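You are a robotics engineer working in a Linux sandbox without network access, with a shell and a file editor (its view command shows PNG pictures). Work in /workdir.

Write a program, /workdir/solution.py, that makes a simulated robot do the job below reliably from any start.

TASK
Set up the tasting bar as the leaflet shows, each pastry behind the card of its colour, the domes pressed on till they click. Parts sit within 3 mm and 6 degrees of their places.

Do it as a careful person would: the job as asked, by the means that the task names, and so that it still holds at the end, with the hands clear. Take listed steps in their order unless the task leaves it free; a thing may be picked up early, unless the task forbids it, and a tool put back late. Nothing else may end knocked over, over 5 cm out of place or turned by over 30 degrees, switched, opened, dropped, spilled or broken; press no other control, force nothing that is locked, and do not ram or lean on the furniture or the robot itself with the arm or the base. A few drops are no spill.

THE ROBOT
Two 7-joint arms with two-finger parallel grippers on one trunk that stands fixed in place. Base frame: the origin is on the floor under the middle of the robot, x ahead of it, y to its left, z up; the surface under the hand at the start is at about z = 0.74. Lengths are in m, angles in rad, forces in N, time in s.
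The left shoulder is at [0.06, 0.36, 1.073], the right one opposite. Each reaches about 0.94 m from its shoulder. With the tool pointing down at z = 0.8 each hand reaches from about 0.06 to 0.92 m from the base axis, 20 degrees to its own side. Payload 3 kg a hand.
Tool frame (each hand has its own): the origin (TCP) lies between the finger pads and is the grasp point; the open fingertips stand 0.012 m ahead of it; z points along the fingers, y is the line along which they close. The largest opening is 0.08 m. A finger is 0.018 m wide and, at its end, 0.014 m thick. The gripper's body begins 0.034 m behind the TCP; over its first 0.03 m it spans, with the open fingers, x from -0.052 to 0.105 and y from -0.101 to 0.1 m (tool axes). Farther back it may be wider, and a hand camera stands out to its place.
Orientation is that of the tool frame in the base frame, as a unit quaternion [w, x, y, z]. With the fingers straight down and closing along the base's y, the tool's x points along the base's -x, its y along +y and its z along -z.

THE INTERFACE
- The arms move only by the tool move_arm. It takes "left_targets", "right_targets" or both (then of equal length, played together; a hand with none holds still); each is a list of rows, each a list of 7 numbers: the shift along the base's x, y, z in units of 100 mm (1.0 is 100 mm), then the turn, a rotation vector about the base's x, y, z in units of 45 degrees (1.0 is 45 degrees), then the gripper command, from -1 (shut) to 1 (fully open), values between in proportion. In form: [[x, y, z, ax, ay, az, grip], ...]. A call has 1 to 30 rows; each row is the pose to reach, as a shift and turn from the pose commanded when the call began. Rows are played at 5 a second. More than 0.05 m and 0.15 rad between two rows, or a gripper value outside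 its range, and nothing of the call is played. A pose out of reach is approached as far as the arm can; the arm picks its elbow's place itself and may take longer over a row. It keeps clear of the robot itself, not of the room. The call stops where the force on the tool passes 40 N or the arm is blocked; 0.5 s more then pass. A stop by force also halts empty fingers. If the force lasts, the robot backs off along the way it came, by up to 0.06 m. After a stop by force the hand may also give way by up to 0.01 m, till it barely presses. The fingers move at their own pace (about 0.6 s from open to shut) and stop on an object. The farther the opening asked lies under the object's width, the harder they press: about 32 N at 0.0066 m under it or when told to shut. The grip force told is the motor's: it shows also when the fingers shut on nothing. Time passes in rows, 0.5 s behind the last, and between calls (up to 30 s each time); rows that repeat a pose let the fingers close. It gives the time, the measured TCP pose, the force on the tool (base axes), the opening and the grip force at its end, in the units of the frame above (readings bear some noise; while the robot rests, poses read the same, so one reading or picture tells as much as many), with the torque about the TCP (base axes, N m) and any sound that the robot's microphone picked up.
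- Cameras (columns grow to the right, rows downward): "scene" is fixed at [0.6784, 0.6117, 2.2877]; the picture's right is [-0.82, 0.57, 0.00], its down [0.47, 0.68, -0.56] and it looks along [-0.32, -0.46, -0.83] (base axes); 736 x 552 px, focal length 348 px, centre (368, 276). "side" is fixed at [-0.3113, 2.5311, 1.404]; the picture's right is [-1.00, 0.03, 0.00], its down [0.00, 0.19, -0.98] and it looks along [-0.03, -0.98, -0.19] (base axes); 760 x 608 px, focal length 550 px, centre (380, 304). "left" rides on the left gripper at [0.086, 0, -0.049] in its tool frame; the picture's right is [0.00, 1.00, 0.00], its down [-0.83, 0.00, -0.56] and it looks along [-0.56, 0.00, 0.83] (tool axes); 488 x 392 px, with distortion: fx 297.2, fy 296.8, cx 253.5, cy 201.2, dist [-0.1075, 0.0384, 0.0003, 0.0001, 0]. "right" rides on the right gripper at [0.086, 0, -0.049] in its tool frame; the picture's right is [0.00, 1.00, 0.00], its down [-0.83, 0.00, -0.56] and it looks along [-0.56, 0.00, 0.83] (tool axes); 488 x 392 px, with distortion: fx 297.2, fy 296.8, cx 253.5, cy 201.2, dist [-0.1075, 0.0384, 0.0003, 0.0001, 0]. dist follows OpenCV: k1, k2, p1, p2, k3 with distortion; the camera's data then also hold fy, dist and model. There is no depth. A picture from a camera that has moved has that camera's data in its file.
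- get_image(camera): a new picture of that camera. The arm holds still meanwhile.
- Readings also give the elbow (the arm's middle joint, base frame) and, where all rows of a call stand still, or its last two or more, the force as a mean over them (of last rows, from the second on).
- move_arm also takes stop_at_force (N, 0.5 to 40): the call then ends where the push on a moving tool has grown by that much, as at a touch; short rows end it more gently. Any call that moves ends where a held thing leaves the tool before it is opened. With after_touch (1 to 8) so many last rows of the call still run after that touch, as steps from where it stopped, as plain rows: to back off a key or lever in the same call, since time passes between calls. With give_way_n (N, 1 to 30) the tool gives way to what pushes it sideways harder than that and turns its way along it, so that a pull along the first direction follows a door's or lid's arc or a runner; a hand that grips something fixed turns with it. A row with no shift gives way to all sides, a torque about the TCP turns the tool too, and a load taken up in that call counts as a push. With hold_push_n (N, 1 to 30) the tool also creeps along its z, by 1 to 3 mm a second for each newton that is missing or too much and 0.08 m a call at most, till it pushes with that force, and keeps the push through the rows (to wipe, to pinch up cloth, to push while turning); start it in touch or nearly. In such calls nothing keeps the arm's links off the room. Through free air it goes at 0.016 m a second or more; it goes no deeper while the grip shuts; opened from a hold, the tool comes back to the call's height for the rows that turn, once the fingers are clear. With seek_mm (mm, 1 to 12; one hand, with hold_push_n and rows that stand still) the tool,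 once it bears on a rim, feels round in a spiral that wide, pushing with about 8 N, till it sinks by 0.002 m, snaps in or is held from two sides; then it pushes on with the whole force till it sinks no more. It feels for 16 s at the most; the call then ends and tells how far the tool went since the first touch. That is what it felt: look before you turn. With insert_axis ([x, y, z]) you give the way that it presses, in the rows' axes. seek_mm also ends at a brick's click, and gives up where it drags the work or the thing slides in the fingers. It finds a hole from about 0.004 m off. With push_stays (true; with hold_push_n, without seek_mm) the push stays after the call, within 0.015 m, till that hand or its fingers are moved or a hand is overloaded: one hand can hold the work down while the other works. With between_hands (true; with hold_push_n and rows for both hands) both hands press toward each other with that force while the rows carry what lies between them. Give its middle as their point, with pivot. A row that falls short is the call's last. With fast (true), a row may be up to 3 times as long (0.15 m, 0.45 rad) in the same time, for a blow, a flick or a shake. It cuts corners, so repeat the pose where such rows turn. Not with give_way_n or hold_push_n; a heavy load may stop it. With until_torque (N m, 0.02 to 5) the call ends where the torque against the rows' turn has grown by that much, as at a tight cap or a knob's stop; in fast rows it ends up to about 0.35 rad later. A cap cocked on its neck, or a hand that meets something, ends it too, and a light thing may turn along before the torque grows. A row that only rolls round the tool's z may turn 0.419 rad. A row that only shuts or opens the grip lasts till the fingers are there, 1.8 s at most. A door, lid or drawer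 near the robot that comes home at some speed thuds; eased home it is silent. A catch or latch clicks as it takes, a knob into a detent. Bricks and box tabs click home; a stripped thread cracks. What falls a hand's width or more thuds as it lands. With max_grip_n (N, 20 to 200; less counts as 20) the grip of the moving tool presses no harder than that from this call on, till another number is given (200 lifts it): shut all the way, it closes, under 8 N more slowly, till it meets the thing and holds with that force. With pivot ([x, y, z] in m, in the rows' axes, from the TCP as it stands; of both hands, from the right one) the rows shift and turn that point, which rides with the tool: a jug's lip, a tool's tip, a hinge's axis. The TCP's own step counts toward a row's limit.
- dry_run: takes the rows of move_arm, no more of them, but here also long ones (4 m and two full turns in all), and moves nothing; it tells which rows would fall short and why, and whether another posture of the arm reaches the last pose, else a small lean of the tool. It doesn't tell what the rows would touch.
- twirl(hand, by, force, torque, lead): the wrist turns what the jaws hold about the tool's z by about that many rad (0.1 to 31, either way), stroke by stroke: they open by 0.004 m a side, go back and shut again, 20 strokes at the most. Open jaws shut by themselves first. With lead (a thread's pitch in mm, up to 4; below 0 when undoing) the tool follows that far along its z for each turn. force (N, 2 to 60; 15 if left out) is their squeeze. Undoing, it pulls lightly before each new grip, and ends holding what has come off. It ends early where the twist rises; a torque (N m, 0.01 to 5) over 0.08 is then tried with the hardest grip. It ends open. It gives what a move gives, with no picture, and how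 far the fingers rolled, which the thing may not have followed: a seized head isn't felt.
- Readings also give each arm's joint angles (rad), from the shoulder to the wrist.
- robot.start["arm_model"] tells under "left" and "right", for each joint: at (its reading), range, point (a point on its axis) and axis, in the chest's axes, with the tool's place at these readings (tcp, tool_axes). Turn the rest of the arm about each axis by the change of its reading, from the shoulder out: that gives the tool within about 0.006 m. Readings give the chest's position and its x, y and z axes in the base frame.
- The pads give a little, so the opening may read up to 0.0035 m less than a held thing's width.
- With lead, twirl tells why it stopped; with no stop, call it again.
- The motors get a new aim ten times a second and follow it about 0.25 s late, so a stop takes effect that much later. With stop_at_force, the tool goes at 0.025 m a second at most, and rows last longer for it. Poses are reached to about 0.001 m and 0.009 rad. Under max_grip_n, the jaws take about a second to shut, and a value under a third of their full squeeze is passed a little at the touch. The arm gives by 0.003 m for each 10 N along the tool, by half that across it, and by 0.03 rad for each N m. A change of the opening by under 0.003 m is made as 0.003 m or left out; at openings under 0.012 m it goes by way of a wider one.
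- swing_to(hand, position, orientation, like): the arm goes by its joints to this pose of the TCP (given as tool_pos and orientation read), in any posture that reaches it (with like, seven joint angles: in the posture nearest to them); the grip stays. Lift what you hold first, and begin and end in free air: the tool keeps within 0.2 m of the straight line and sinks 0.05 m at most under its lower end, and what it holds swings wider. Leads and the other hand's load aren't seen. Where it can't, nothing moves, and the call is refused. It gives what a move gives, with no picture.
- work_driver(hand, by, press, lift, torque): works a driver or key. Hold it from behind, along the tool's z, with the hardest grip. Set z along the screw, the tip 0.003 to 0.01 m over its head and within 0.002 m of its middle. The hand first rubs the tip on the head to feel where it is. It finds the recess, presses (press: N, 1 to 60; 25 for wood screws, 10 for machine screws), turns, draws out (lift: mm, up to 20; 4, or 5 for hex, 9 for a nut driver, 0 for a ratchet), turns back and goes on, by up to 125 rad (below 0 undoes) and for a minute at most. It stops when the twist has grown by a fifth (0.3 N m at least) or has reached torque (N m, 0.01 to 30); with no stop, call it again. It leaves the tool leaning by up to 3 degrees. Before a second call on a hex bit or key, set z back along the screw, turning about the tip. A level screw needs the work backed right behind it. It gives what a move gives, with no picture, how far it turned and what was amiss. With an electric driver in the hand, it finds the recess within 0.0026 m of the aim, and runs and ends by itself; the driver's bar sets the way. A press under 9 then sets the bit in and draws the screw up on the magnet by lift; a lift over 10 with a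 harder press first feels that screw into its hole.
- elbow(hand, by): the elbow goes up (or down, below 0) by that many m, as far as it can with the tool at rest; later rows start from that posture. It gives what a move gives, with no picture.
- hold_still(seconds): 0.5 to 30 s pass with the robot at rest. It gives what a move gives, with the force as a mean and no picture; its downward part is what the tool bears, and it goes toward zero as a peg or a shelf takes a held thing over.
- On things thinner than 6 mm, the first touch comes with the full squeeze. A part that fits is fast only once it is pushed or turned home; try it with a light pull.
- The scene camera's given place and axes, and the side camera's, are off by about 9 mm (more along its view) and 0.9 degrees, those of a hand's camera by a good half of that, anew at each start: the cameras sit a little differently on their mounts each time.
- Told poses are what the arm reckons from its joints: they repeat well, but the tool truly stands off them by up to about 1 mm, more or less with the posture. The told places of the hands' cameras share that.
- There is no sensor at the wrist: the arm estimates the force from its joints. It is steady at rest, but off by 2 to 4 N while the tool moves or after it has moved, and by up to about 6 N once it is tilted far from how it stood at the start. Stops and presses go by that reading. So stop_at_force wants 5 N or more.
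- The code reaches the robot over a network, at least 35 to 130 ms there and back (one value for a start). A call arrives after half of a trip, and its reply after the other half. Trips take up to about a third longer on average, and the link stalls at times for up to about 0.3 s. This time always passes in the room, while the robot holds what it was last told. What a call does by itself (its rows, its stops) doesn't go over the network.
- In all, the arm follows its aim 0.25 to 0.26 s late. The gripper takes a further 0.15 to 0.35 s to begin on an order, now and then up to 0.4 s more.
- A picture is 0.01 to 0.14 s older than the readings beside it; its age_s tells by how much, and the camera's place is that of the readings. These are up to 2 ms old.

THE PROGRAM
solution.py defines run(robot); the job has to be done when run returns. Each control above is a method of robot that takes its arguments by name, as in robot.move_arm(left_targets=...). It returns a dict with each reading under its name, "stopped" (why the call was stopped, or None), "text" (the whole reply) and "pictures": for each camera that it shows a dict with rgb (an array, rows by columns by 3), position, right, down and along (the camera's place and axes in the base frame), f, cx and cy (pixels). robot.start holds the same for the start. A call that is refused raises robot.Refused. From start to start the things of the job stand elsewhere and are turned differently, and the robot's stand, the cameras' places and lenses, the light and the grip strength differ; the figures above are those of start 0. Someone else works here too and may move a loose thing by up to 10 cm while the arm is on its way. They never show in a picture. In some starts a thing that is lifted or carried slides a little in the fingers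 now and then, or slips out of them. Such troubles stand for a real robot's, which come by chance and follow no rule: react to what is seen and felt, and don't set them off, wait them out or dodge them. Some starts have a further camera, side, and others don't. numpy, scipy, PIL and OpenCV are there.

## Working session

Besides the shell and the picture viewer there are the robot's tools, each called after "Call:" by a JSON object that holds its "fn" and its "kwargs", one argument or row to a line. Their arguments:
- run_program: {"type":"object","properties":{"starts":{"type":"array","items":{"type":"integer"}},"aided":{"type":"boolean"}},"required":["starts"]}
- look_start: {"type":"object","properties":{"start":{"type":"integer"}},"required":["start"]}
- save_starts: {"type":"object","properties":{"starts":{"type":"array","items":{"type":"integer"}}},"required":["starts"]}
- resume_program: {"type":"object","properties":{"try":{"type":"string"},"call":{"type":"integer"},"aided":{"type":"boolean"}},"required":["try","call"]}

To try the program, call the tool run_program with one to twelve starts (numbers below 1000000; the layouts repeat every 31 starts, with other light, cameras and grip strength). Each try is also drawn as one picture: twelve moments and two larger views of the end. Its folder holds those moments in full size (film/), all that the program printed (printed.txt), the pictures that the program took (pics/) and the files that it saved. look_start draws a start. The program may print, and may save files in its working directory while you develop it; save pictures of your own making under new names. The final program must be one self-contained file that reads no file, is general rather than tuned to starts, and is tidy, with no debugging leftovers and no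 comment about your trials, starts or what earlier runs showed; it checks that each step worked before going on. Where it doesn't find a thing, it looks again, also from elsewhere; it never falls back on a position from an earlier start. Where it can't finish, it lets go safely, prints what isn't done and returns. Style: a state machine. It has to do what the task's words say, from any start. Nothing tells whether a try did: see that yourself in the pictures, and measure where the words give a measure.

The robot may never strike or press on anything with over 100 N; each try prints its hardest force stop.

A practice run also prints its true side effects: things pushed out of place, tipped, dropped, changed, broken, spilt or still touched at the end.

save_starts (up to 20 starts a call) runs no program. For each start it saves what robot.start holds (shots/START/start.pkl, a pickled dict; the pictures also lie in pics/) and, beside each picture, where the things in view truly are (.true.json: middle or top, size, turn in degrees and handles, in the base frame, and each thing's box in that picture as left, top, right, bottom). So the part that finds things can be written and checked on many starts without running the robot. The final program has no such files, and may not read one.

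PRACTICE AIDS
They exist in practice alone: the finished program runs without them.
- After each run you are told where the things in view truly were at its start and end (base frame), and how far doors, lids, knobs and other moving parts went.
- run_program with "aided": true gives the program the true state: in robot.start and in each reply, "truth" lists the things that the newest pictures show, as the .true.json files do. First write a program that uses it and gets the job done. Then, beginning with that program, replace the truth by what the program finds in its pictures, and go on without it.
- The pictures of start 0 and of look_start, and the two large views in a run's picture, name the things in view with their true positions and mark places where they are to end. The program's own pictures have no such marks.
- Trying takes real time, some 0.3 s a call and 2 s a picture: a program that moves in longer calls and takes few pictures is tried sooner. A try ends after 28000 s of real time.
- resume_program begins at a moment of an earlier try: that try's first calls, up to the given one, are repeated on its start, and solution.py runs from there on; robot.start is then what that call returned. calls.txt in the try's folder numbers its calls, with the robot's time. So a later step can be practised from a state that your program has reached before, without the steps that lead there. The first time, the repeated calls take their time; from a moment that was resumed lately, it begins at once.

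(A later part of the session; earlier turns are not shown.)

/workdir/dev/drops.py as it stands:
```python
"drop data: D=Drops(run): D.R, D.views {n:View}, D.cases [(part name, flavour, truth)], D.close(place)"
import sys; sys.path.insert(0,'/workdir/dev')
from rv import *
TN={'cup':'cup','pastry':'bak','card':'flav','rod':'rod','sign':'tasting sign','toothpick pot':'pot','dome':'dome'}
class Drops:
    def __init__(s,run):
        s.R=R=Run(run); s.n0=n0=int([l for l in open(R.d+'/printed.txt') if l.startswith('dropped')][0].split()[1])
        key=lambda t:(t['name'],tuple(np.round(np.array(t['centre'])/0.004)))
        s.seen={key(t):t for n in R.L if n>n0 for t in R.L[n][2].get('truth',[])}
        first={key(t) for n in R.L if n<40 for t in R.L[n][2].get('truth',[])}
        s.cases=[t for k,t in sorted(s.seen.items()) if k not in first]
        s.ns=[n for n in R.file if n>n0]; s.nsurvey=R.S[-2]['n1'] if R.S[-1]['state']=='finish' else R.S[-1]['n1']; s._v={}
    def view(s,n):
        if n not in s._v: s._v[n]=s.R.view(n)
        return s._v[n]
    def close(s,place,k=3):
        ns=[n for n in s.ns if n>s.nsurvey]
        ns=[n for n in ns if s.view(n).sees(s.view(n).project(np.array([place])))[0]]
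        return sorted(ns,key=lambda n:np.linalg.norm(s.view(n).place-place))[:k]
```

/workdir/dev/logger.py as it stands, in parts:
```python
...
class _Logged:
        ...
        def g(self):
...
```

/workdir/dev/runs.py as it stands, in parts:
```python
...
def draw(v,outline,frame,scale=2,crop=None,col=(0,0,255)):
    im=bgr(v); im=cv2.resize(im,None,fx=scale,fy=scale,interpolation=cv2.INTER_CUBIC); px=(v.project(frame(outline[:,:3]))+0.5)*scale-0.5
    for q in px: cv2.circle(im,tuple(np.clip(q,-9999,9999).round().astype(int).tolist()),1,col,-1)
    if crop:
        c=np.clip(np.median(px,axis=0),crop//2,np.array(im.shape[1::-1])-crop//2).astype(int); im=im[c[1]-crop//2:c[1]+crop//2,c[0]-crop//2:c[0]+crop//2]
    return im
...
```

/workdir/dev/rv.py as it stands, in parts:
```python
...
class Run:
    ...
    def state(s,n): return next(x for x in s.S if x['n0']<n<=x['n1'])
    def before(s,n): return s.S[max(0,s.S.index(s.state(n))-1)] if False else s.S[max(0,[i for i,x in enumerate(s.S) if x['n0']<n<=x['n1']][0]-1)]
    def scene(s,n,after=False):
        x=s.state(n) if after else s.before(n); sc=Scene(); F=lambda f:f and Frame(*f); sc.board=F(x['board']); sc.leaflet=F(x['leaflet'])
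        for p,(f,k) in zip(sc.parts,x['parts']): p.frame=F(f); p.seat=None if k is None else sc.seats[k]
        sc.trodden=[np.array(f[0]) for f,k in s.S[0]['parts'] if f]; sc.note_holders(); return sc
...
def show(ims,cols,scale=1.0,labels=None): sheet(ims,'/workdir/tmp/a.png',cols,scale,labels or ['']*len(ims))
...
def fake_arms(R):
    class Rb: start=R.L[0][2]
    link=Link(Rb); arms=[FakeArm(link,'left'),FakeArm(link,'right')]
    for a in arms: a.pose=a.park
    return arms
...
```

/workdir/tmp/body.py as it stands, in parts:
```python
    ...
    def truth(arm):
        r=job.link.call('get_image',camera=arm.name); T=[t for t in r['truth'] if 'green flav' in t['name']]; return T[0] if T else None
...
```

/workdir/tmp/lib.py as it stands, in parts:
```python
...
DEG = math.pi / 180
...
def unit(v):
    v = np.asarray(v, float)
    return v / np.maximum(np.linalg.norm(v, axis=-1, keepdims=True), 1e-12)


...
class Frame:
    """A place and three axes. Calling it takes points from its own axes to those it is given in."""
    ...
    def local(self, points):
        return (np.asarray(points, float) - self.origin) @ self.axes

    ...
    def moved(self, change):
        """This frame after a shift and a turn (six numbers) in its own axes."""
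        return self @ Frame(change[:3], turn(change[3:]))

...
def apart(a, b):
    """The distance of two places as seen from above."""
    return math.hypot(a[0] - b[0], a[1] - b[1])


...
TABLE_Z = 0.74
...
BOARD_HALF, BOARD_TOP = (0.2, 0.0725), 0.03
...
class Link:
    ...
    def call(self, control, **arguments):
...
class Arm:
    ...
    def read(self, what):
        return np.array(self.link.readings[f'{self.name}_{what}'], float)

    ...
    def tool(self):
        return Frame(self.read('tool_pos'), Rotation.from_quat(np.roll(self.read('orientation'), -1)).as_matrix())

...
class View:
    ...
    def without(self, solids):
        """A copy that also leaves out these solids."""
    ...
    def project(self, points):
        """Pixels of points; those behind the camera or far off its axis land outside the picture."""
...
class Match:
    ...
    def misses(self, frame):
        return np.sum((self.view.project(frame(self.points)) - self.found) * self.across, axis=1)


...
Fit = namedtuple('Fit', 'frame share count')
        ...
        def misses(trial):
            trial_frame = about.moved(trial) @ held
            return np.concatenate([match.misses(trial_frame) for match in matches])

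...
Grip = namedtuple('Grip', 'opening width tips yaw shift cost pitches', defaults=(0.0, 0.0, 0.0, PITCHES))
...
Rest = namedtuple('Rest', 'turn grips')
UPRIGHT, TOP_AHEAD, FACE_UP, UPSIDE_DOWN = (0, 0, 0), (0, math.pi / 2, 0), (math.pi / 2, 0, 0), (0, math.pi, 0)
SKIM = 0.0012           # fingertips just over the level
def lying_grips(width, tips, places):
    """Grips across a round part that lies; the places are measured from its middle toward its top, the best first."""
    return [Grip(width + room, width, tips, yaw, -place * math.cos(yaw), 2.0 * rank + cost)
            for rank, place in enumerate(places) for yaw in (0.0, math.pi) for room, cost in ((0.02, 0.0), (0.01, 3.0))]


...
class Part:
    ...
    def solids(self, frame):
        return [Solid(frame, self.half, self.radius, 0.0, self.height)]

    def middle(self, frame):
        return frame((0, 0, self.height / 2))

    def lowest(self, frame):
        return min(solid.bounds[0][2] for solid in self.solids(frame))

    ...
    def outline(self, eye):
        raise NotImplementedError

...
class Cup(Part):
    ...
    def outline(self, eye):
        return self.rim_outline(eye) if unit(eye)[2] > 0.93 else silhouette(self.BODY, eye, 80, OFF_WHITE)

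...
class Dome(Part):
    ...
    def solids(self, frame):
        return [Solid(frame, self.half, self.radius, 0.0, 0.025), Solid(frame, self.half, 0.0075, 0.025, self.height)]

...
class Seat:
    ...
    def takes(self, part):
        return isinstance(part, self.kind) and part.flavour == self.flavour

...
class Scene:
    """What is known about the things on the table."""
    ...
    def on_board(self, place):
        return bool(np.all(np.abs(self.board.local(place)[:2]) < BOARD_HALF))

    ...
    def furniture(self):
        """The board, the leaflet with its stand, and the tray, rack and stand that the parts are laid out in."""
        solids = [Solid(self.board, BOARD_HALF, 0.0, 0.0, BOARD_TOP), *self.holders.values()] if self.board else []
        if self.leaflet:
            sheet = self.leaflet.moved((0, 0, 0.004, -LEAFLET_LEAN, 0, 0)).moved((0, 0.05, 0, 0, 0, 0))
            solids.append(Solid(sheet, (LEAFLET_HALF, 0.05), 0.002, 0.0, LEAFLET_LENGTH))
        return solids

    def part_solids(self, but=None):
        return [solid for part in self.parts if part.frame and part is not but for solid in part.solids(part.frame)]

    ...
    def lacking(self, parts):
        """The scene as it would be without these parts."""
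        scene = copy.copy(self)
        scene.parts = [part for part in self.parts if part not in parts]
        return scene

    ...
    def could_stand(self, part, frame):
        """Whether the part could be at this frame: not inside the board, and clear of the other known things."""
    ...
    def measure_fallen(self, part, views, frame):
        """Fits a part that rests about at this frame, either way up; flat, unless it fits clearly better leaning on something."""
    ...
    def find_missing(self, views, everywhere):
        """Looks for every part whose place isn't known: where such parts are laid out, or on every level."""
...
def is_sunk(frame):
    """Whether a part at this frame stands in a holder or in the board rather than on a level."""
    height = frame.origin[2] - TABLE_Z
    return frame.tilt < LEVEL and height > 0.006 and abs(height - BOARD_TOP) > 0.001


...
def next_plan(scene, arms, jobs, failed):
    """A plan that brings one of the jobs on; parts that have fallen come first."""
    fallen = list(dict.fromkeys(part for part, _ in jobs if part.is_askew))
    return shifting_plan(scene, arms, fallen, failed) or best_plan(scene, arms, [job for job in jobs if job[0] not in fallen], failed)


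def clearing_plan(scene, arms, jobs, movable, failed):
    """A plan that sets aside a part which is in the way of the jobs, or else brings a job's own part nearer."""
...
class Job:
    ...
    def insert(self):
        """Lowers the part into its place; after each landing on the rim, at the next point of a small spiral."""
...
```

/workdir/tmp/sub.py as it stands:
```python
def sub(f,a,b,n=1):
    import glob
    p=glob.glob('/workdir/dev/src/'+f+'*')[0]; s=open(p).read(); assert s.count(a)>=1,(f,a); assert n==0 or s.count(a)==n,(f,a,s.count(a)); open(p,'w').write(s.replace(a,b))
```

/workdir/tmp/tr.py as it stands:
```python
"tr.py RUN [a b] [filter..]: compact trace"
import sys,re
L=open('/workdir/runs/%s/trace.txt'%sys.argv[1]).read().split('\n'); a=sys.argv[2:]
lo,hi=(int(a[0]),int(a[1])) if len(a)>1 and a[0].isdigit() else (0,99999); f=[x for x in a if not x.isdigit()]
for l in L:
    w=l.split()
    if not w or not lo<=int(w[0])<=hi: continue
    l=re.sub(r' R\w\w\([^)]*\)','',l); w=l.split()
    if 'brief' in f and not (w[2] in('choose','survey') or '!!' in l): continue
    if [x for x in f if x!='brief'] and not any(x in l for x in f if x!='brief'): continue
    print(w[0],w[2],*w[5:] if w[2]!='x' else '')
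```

```bash
cd /workdir
for s in 2 7 10; do echo == $s; python3 tmp/tr.py 031_start$s brief | grep -v -E "choose .* cost [0-9] .*Seat" | sed -E 's/ (M|H|B)\([^)]*\)//g; s/ cost / c/; s/ yaw / y/; s/ pitch / p/' | cut -c1-90 | awk '{k=$0; sub(/^[0-9]+ /,"",k); if(k!=last) printf "%s; ", $0; last=k}'; echo; done
```

```text
== 2
0 survey None None Rcal(0.96 1740) Rcal(0.97 1863) missing; 67 survey cup l missing; 255 survey purple_pastry l missing; 401 survey brown_pastry l missing brown pastry; 602 survey brown_card r missing brown pastry,brown card; 709 survey green_card r missing brown pastry,brown card; 816 survey yellow_card r missing brown pastry,brown card; 909 choose yellow_card l c20 y2>-90 p-10 Spot; 923 carry yellow_card l !!slipped out; 927 survey yellow_card l missing brown pastry; 1021 choose yellow_card l c42 y91>0 p70 Seat; 1065 survey purple_card r missing brown pastry,brown card; 1119 survey purple_card r missing brown pastry; 1182 approach brown_card r !!not where it was; 1187 survey brown_card r missing brown pastry; 1295 survey toothpick_pot r missing brown pastry; 1475 survey sign l missing sign,brown pastry; 1531 survey sign l missing sign,brown pastry,rod; 
== 7
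0 survey None None Rcal(0.97 1956) Rcal(0.98 1620) missing; 189 survey purple_pastry l missing purple pastry; 345 survey yellow_pastry l missing; 405 survey dome r missing dome; 604 choose dome r c2 y80>80 p-14 Spot; 718 survey dome r missing dome; 842 survey green_card r missing dome; 950 survey yellow_card r missing dome; 1043 choose yellow_card l c24 y-0>-89 p2 Spot; 1049 grasp yellow_card l !!not between the fingers; 1053 survey yellow_card l missing dome; 1146 choose yellow_card l c28 y-180>91 p5 Spot; 1153 grasp yellow_card l !!not between the fingers; 1157 survey yellow_card l missing dome; 1252 choose yellow_card r c28 y180>-89 p5 Spot; 1252 approach yellow_card r !!not where it was; 1257 survey yellow_card r missing dome; 1351 choose yellow_card l c26 y0>-89 p2 Spot; 1357 grasp yellow_card l !!not between the fingers; 1361 survey yellow_card l missing dome; 1454 choose rod r c4 y50>50 p-10 Spot; 1493 survey purple_card r missing dome; 1602 survey toothpick_pot r missing dome; 1750 aim toothpick_pot r !!slipped out; 1752 survey toothpick_pot r missing dome; 1844 choose toothpick_pot r c2 y20>20 p0 Spot; 1868 check toothpick_pot r !!did not stay where it was set down; 1870 survey toothpick_pot r missing dome; 2065 insert toothpick_pot r left37.9 !!does not go in; 2082 survey toothpick_pot r missing dome; 2268 insert toothpick_pot r left37.3 !!does not go in; 2285 survey toothpick_pot r missing dome; 2471 insert toothpick_pot r left37.9 !!does not go in; 2488 survey toothpick_pot r missing dome; 2676 insert toothpick_pot r left37.8 !!does not go in; 2693 survey toothpick_pot r missing dome; 2879 insert toothpick_pot r left38.0 !!does not go in; 2896 survey toothpick_pot r missing dome; 3045 survey sign l missing sign,dome; 
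== 10
0 survey None None Rcal(0.93 1614) Rcal(0.95 1469) missing; 48 approach cup l !!not where it was; 56 survey cup l missing; 296 survey yellow_pastry l missing; 391 survey brown_pastry l missing; 445 choose brown_pastry l c4 y-180>-180 p13 Spot; 633 survey green_card r missing; 703 survey purple_card r missing; 759 choose purple_card l c22 y-186>-97 p-4 Spot; 759 approach purple_card l !!not where it was; 767 survey purple_card l missing; 823 choose purple_card r c21 y-6>83 p10 Spot; 827 grasp purple_card r !!not between the fingers; 831 survey purple_card r missing; 885 choose purple_card r c45 y174>83 p-4 Spot; 885 approach purple_card r !!not where it was; 890 survey purple_card r missing purple card; 988 grasp yellow_card r !!not between the fingers; 992 survey yellow_card r missing purple card; 1102 survey brown_card r missing purple card; 1196 choose brown_card r c20 y-4>83 p10 Spot; 1220 choose brown_card l c38 y83>-7 p63 Seat; 1266 survey yellow_card r missing purple card; 1375 survey toothpick_pot r missing purple card; 1553 survey sign l missing sign; 1609 survey sign l missing sign,purple card; 
```

```bash
cd /workdir && cat > tmp/endv.py <<'E'
"endv.py RUN.. : top views of the board from the last survey"
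import sys; sys.path.insert(0,'/workdir/dev')
from drops import *
ims=[]
for run in sys.argv[1:]:
    R=Run(run); x=[s for s in R.S if s['state']=='survey'][-1]; ns=[n for n in R.file if x['n0']<n<=x['n1']]; b=Frame(*x['board'])
    for pt in ((-.06,0,0),(.12,0,0)):
        v=min((R.view(n) for n in ns),key=lambda v:np.linalg.norm(v.project(b(pt))-(244,170))); ims.append(bgr(v))
show(ims[0::2]+ims[1::2],len(sys.argv)-1,0.85)
E
python3 tmp/endv.py 031_start2 031_start7 031_start10
```

```text
(no output)
```

View /workdir/tmp/a.png

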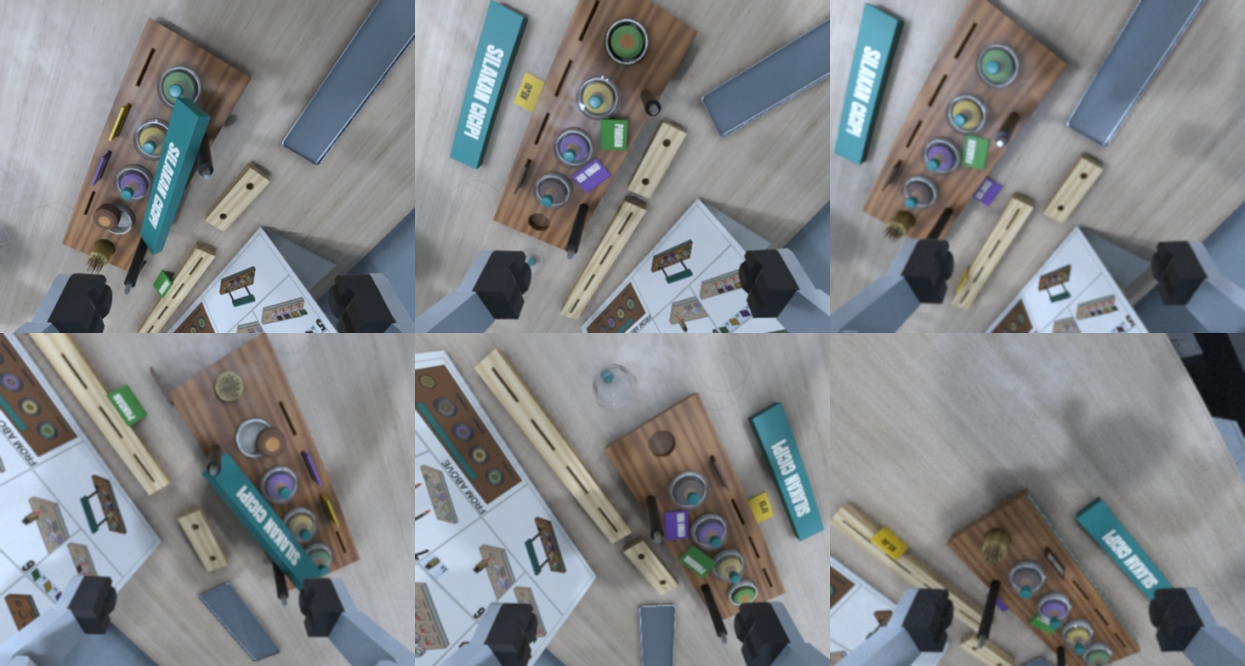

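```bash
cd /workdir && cat > dev/slips.py <<'E'
"slips.py RUN..: real slip-outs: state, time since closing, where the part ended"
import sys,re; sys.path.insert(0,'/workdir/dev')
from drops import *
P=Scene().parts; tot=0
for run in sys.argv[1:]:
    try: R=Run(run)
    except Exception as e: continue
    tr=open(R.d+'/trace.txt').read().split('\n'); o=[]; carries=sum(x['state']=='grasp' and x['next']=='CARRY' for x in R.S); tot+=carries
    for i,(x,l) in enumerate(zip(R.S,tr)):
        if '!!slipped out' not in l: continue
        p=P[x['part']]; g=[y for y in R.S[:i+1] if y['state']=='grasp'][-1]
        nc=max(n for n in range(g['n0']+1,g['n1']+1) if 'max_grip_n' in R.L[n][1]); t0=R.rd[nc]['t']
        ns=[n for n in range(nc,x['n1']+1) if 'left the' in str(R.L[n][2].get('stopped')) or 'left the' in R.L[n][2].get('text','')]
        h='left' if 'left_targets' in R.L[nc][1] else 'right'; n=ns[0] if ns else x['n1']; a,b=np.array(R.rd[nc][h+'_tool_pos']),np.array(R.rd[n][h+'_tool_pos'])
        T=[t for m in range(n,min(n+60,max(R.L))) for t in R.truth(m,TN[p.name]) if (p.flavour or '') in t['name']]; t=min(T,key=lambda t:apart(t['centre'],b)) if T else None
        o.append('%s/%s t%.1f%s d%.0f h%.0f %s'%(p.name[:4],x['state'][:2],R.rd[n]['t']-t0,'' if ns else '?',apart(a,b)*1e3,(b-a)[2]*1e3,t and 'tilt%d'%t['tilt']))
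    print(run,carries,' | '.join(o))
print(tot)
E
python3 dev/slips.py $(ls runs | grep -E "^0(22|23|25|26|28|29|30|31)_") 2>/dev/null
```

```text
022_start0 20 past/gr t6.8? d0 h93 tilt0
022_start1 42 cup/ca t4.6 d191 h82 tilt0 | cup/ca t4.7 d228 h83 tilt0 | dome/ai t10.7 d1 h10 tilt0 | card/ca t4.6 d0 h60 tilt1 | rod/gr t1.6 d0 h31 tilt2
022_start6 23 card/ca t3.4 d55 h84 tilt4
023_start1 22 sign/ca t3.5 d37 h64 tilt90
023_start19 21 cup/ca t4.0 d124 h82 tilt0 | past/gr t7.8? d0 h92 tilt0 | past/gr t6.5? d1 h94 tilt0 | rod/ca t4.2 d111 h99 tilt90
023_start23 19 
023_start25 23 
023_start28 16 rod/gr t3.8? d0 h110 tilt0
023_start4 20 past/gr t7.2? d0 h92 tilt0
023_start5 19 
023_start6 23 cup/ca t4.0 d152 h70 tilt0 | cup/ca t3.8 d156 h57 tilt0 | cup/ai t6.5 d261 h79 tilt0
025_start1 22 past/gr t7.2? d0 h91 tilt0
025_start23 22 sign/ca t3.8 d97 h104 tilt0
025_start25 23 cup/gr t1.7 d1 h29 tilt0
025_start26 22 past/ai t11.9? d391 h123 tilt0
025_start4 21 past/gr t7.8? d1 h92 tilt0
025_start5 21 
026_start1 22 cup/gr t1.5 d0 h28 tilt0
026_start23 23 dome/in t17.4 d437 h48 tilt0 | card/gr t1.7 d0 h31 tilt2
026_start4 21 
026_start5 21 past/gr t7.5? d1 h90 tilt0
028_start0 10 
028_start19 9 
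029_start0 21 
029_start19 22 card/ca t5.2 d316 h34 tilt90
030_start0 5 card/gr t1.5 d0 h30 tilt0
030_start19 46 card/ca t4.3 d112 h61 tilt90
031_start10 26 
031_start2 25 card/ca t6.4 d197 h74 tilt90
031_start7 30 toot/ai t53.1 d197 h35 None
660
```

```bash
cd /workdir && python3 tmp/tr.py 031_start7 1690 1960 | cut -c1-130 | awk 'NR<14 || /!!|choose|survey/'; python3 tmp/tt.py 031_start7 "toothpick pot" 1690 1980 | grep -v -E "^[0-9]+ aim" | head -14; cat > tmp/pp.py <<'E'
"pp.py cols scale RUN:call[:partindex] .. : pictures with the believed outline"
import sys; sys.path.insert(0,'/workdir/dev')
from drops import *
ims=[];lab=[];Rs={}
for a in sys.argv[3:]:
    run,n,*k=a.split(':'); n=int(n); R=Rs.setdefault(run,None) or Run(run); Rs[run]=R
    n=min(m for m in R.file if m>=n); v=R.view(n); x=R.state(n); sc=R.scene(n); p=sc.parts[int(k[0]) if k else x['part']]; b=R.before(n)
    f=v.tool@Frame(*b['held']) if b['held'] and not k else p.frame
    ims.append(draw(v,p.outline(f.local(v.place)),f,1) if f else bgr(v)); lab.append(str(n))
show(ims,int(sys.argv[1]),float(sys.argv[2]),lab)
E
python3 tmp/pp.py 4 0.65 031_start7:1050 031_start7:1154 031_start7:1253 031_start7:1700 031_start7:1750 031_start7:1868 031_start10:760 031_start10:828
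```

```text
1694 choose toothpick_pot r cost 2 yaw 80>81 pitch 0 Seat
1694 approach toothpick_pot r M(-0.2,0.7 1.00 51)
1698 grasp toothpick_pot r M(0.2,-0.5 0.53 19) H(0.0,0.0 p0.0 y0.0 0.95 40)
1705 carry toothpick_pot r
1707 aim toothpick_pot r H(0.0,0.0 p0.0 y0.0 0.88 37) B(0.2,-0.4 0.92 61) H(0.0,0.0 p0.0 y0.0 0.79 33) B(-0.2,-0.6 0.93 39)
1711 insert toothpick_pot r left36.1
1715 aim toothpick_pot r H(0.0,3.9 p0.0 y0.0 1.00 41) B(-0.7,-0.6 0.85 39)
1716 insert toothpick_pot r left38.0
1720 aim toothpick_pot r H(0.0,4.3 p0.0 y0.0 1.00 41) B(-0.5,-0.6 0.87 41)
1721 insert toothpick_pot r left38.4
1725 aim toothpick_pot r H(0.0,4.3 p0.0 y0.0 1.00 41) B(-0.5,-0.7 0.89 40)
1726 insert toothpick_pot r left38.1
1730 aim toothpick_pot r H(0.0,4.1 p0.0 y0.0 1.00 41) B(-0.1,-0.6 0.87 41)
1750 aim toothpick_pot r H(0.0,-15.7 p0.0 y0.0 0.98 53) !!slipped out
1752 survey toothpick_pot r missing dome
1806 survey toothpick_pot r missing dome
1844 choose toothpick_pot r cost 2 yaw 20>20 pitch 0 Spot
1868 check toothpick_pot r !!did not stay where it was set down
1870 survey toothpick_pot r missing dome
1925 survey toothpick_pot r missing dome
1694 survey None err None tilt 0 w79.8
1698 approach None err None tilt 0 w55.9
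1701 grasp None None w55.9
1705 grasp None err None tilt 0 w32.9
1806 survey None err None tilt 0 w80.0
1844 survey None err None tilt 0 w80.0
1848 approach None err None tilt 0 w56.0
1851 grasp None None w56.0
1855 grasp None err None tilt 0 w32.7
1869 check None None w41.6
1925 survey ([0.58, -0.34, 0.772], 48.0, 180) err [0, 0, 17] tilt 0 w79.6
1963 survey ([0.58, -0.34, 0.772], 48.0, 180) err [0, 1, 17] tilt 0 w79.6
1967 approach None err None tilt 0 w55.7
1970 grasp None None w55.7
```

View /workdir/tmp/a.png

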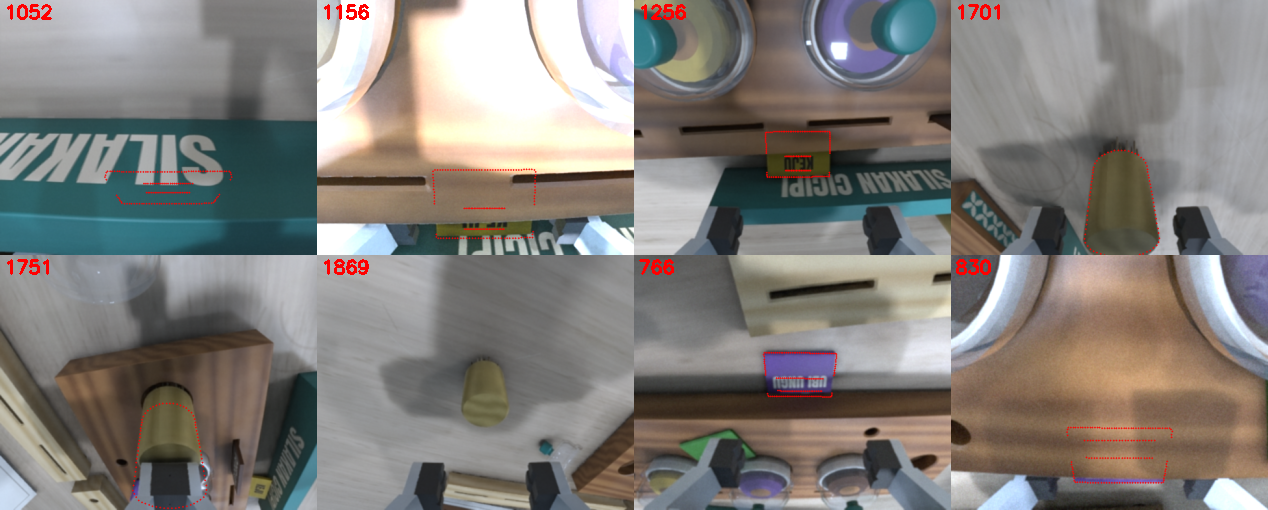

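```bash
cd /workdir
python3 - <<'E'
import sys; sys.path.insert(0,'tmp')
from sub import sub
sub('15',"Fit = namedtuple('Fit', 'frame share count')","Fit = namedtuple('Fit', 'frame share count seen')")
sub('15','''    Returns its frame, the share of its visible outline that fits, and the count of these edge points.''','''    Returns its frame, and the share and count of the edge points that fit, out of those that are seen.''')
sub('15','''    count = int(np.sum(np.abs(misses(change)) < 1.2))
    return Fit(about.moved(change) @ held, count / max(1, sum(match.seen for match in matches)), count)''','''    count, seen = int(np.sum(np.abs(misses(change)) < 1.2)), sum(match.seen for match in matches)
    return Fit(about.moved(change) @ held, count / max(1, seen), count, seen)''')
sub('30',"return Fit(frame, 0.0, 0)","return Fit(frame, 0.0, 0, 0)")
sub('30','''        """The view without what is hidden by other parts that stand between the camera and this frame."""
        distance = np.linalg.norm(frame((0, 0, part.height)) - view.place)
        return view.without([solid for other in self.parts if other is not part and other.frame and not isinstance(other, Dome)
                             and np.linalg.norm(other.frame((0, 0, other.height)) - view.place) < distance - 0.01
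                             for solid in other.solids(other.frame)])
''','''        """The view without the other things that stand between the camera and a part at this frame."""
        points = np.unique(np.vstack([solid.hull for solid in part.solids(frame)]), axis=0)
        rays = points[:, None] + unit(view.place - points)[:, None] * np.arange(0, 0.12, 0.006)[:, None]
        low, high = rays.min(axis=(0, 1)), rays.max(axis=(0, 1))
        others = self.lacking([other for other in self.parts if isinstance(other, Dome) or other.seat in self.below(part)])
        gaps = {solid: solid.distance(rays) for solid in others.solids(but=part)
                if np.all(solid.bounds[0] < high) and np.all(solid.bounds[1] > low)}
        return view.without([solid for solid, gap in gaps.items() if np.any(gap[gap[:, 0] > 0.002] < 0)])
''')
sub('30','''        if is_sunk(frame) and self.on_board(frame.origin) and not any(
                apart(self.board(seat.frame.origin), frame.origin) < 0.012 for seat in self.seats if seat.kind.sunk):
            return False
        below = {seat for own in self.seats if own.takes(part) for need in own.needs for seat in (need, *need.needs)}
        others = self.lacking([other for other in self.parts if other.seat in below]).part_solids(but=part)
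''','''        if is_sunk(frame) and self.furniture()[0].distance(frame.origin) < 0 and not any(
                apart(self.board(seat.frame.origin), frame.origin) < 0.012 for seat in self.seats):
            return False
        others = self.lacking([other for other in self.parts if other.seat in self.below(part)]).part_solids(but=part)
''')
sub('30',"> 0.6 * part.radius + 0.002 for solid in others)","> min(0.6 * part.radius + 0.002, 0.4 * part.height) for solid in others)")
sub('30','''    def open_seats(self):''','''    def below(self, part):
        """The seats that such a part is put on top of."""
        return {seat for own in self.seats if own.takes(part) for need in own.needs for seat in (need, *need.needs)}

    def open_seats(self):''')
sub('30','''    def candidates(self, part, views, level, window=None):''','''    def is_borne(self, part, frame):
        """Whether a part at this frame reaches down to the table or touches something else."""
        points = np.vstack([solid.hull for solid in part.solids(frame)])
        points = np.vstack([points.mean(axis=0) + scale * (points - points.mean(axis=0)) for scale in (0.4, 0.7, 1.0)])
        height = part.lowest(frame) - TABLE_Z
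        return -0.006 < height and (height < 0.005 or any(solid.distance(points).min() < 0.005 for solid in self.solids(but=part)))

    def candidates(self, part, views, level, window=None):''')
sub('30',"if share > 0.55 and -0.006 < part.lowest(frame) - TABLE_Z < part.seated_at + BOARD_TOP and self.could_stand(part, frame):","if share > 0.55 and self.is_borne(part, frame) and self.could_stand(part, frame):")
sub('30',"frame, share, _ = self.measure_fallen(","frame, share, *_ = self.measure_fallen(")
sub('30',"itertools.product(part.rests, (0.0, BOARD_TOP, part.seated_at)):","itertools.product(part.rests, (0.0, 0.02, BOARD_TOP, 0.055)):")
sub('30','''        if not self.on_board(part.middle(frame)):
            views = [view.without(self.furniture()[:1]) for view in views]
''','')
sub('30',"heights = {0.0: 0.9, BOARD_TOP: 0.9, first.seated_at + first.sunk * isinstance(first, Dome): 0.9} | heights",
"heights = dict.fromkeys([0.0, BOARD_TOP, first.seated_at + first.sunk] + [first.seated_at] * (first.name != 'dome'), 0.9) | heights")
sub('25',"Rest(TOP_AHEAD, lying_grips(0.033, SKIM, (0.005, -0.012)))]","Rest(TOP_AHEAD, lying_grips(0.033, SKIM, (0.005, -0.012))),\n             Rest(UPSIDE_DOWN, [Grip(0.056, 0.033, 0.025)])]")
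sub('25',"rests = [Rest(UPRIGHT, [Grip(0.056, 0.033, 0.031)]), Rest","rests = [Rest(UPRIGHT, [Grip(0.056, 0.033, 0.031)]),\n             Rest")
E
cat > dev/t_case.py <<'E'
"t_case.py [filter]: logged drop cases: finder and planner"
import sys,time; sys.path.insert(0,'/workdir/dev')
from drops import *
CASES=[('031_start2',402,'brown pastry'),('031_start2',603,'brown card'),('031_start2',710,'green card'),('031_start2',1476,'sign'),
('031_start7',719,'dome'),('031_start7',843,'green card'),('031_start7',951,'yellow card'),('031_start7',1494,'purple card'),('031_start7',1871,'toothpick pot'),('031_start7',3046,'sign'),
('031_start10',634,'green card'),('031_start10',704,'purple card'),('031_start10',1267,'yellow card'),('031_start10',1554,'sign'),
('029_start19',784,'purple card'),('029_start19',956,'rod'),('029_start0',356,'brown card'),('028_start0',64,'brown card'),('028_start19',64,'brown card'),('028_start19',530,'rod'),('028_start0',345,'rod')]
def case(run,n,name):
    R=Run(run); x=R.state(n); views=[R.view(m) for m in R.file if x['n0']<m<=x['n1']]; sc=R.scene(n); first=R.scene(R.S[0]['n1'],True); sc.holders=first.holders
    part=next(p for p in sc.parts if str(p)==name and not p.frame); b=R.before(n); rd=R.rd[x['n0']]
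    T=[t for m in R.L if m>x['n0'] and m<x['n1']+150 for t in R.truth(m,TN[part.name]) if (part.flavour or '') in t['name'] and not any(q.frame and str(q)==name and apart(q.frame.origin,t['centre'])<.006 for q in sc.parts)]
    return R,sc,part,views,(T[0] if T else None)
if __name__=='__main__':
  for i,(run,n,name) in enumerate(CASES):
    if not any(a==str(i) or a in name or a=='all' for a in sys.argv[1:]): continue
    R,sc,part,views,t=case(run,n,name); t0=time.time(); notes=[]
    sc.parts=[p for p in sc.parts if p.frame or p is part]; nf=sc.note_found; sc.find_missing(views,True); f=part.frame
    line='%d %s %s truth %s: '%(i,run[1:3]+'_'+run[9:],name,t and (t['centre'],t['tilt']))
    line+='t%.0f err%s'%(f.tilt/DEG,t and np.round((part.middle(f)-t['centre'])*1e3).astype(int).tolist()) if f else 'NOT FOUND'
    line+=' %.0fs'%(time.time()-t0)
    if f and not part.seat:
        arms=fake_arms(R); seat=next(s for s in sc.open_seats() if s.takes(part))
        for _ in range(6):
            jobs=[(part,seat)]; pl=next_plan(sc,arms,jobs,[]) or clearing_plan(sc,arms,jobs,[p for p in sc.parts if p.frame and not p.seat and p.stands_free],[])
            if not pl: line+=' NO PLAN'; break
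            line+=' %s%s%d>%d[%.0f]'%(pl.part.name[:3]+':' if pl.part is not part else '',pl.arm.name[0],round(pl.pick[4]/DEG),round(pl.place[4]/DEG),pl.cost)
            if isinstance(pl.seat,Seat): break
            pl.part.frame=pl.seat.frame; pl.part.is_askew=pl.seat.frame.tilt>.1
    print(line,'%.0fs'%(time.time()-t0),flush=True)
E
(python3 dev/t_case.py 0 1 2 3 4 5 6 7 8 9 > tmp/o1 2>&1 & python3 dev/t_case.py 10 11 12 13 14 15 16 17 18 19 20 > tmp/o2 2>&1; wait); cat tmp/o1 tmp/o2
```

```text
0 31_2 brown pastry truth ([0.607, -0.094, 0.794], 0): t0 err[1, 0, 0] 23s l0>0[2] l0>0[5] 23s
1 31_2 brown card truth ([0.699, -0.228, 0.758], 14): NOT FOUND 26s 26s
2 31_2 green card truth ([0.758, -0.233, 0.754], 43): t40 err[0, 0, 0] 21s NO PLAN 21s
3 31_2 sign truth ([0.665, 0.01, 0.81], 43): NOT FOUND 32s 32s
4 31_7 dome truth None: NOT FOUND 4s 4s
5 31_7 green card truth ([0.673, 0.086, 0.78], 91): t91 err[1, 0, 0] 23s NO PLAN 30s
6 31_7 yellow card truth ([0.542, 0.071, 0.747], 71): t74 err[0, 0, 0] 26s l-4>-20[21] l70>-20[43] 34s
7 31_7 purple card truth ([0.675, 0.011, 0.771], 90): t90 err[0, 0, 0] 22s NO PLAN 29s
8 31_7 toothpick pot truth ([0.58, -0.34, 0.772], 180): t180 err[0, 0, 1] 15s r-42>48[16] r-20>70[22] r0>0[2] 64s
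9 31_7 sign truth ([0.482, 0.04, 0.749], 90): NOT FOUND 36s 36s
10 31_10 green card truth ([0.614, 0.01, 0.771], 90): t90 err[-1, 0, 0] 29s NO PLAN 36s
11 31_10 purple card truth ([0.659, -0.062, 0.741], 90): t86 err[-1, 0, 3] 19s l-4>0[22] r63>-27[42] 28s
12 31_10 yellow card truth ([0.7, -0.271, 0.758], 5): t0 err[-2, 0, 1] 23s r28>28[12] 23s
13 31_10 sign truth ([0.426, 0.001, 0.749], 90): NOT FOUND 32s 32s
14 29_19 purple card truth ([0.748, 0.064, 0.753], 47): t44 err[0, -1, 1] 20s NO PLAN 20s
15 29_19 rod truth ([0.73, 0.208, 0.829], 0): t0 err[0, 0, -15] 17s l0>0[3] 17s
16 29_0 brown card truth ([0.621, -0.165, 0.759], 109): t110 err[2, 0, 2] 27s r2>35[24] r63>-27[20] 32s
17 28_0 brown card truth ([0.632, -0.104, 0.771], 90): t96 err[1, 0, 1] 26s r4>10[20] r63>-27[20] 32s
18 28_19 brown card truth ([0.749, -0.084, 0.753], 44): t42 err[1, 0, 1] 29s NO PLAN 30s
19 28_19 rod truth ([0.712, 0.231, 0.805], 0): t0 err[0, -1, 0] 25s l0>0[3] 25s
20 28_0 rod truth ([0.734, -0.017, 0.805], 0): t0 err[1, 0, 0] 15s l0>0[3] 15s
```

```bash
cd /workdir && wc -l dev/src/* && cat dev/build.sh
```

```text
   105 dev/src/00_head.py
    33 dev/src/02_parts.py
   159 dev/src/05_arm.py
   124 dev/src/10_view.py
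   164 dev/src/15_edges.py
   112 dev/src/20_board.py
    43 dev/src/22_leaflet.py
   389 dev/src/25_looks.py
   330 dev/src/30_scene.py
   123 dev/src/35_reach.py
   153 dev/src/40_plan.py
   431 dev/src/50_job.py
  2166 total
#!/bin/bash
# build.sh [experiment.py] : src + experiment + logger ; build.sh final : src only
cd /workdir
if [ "$1" = final ]; then cat dev/src/*.py > solution.py; else cat dev/src/*.py $1 dev/logger.py > solution.py; fi
python3 -m py_compile solution.py
```

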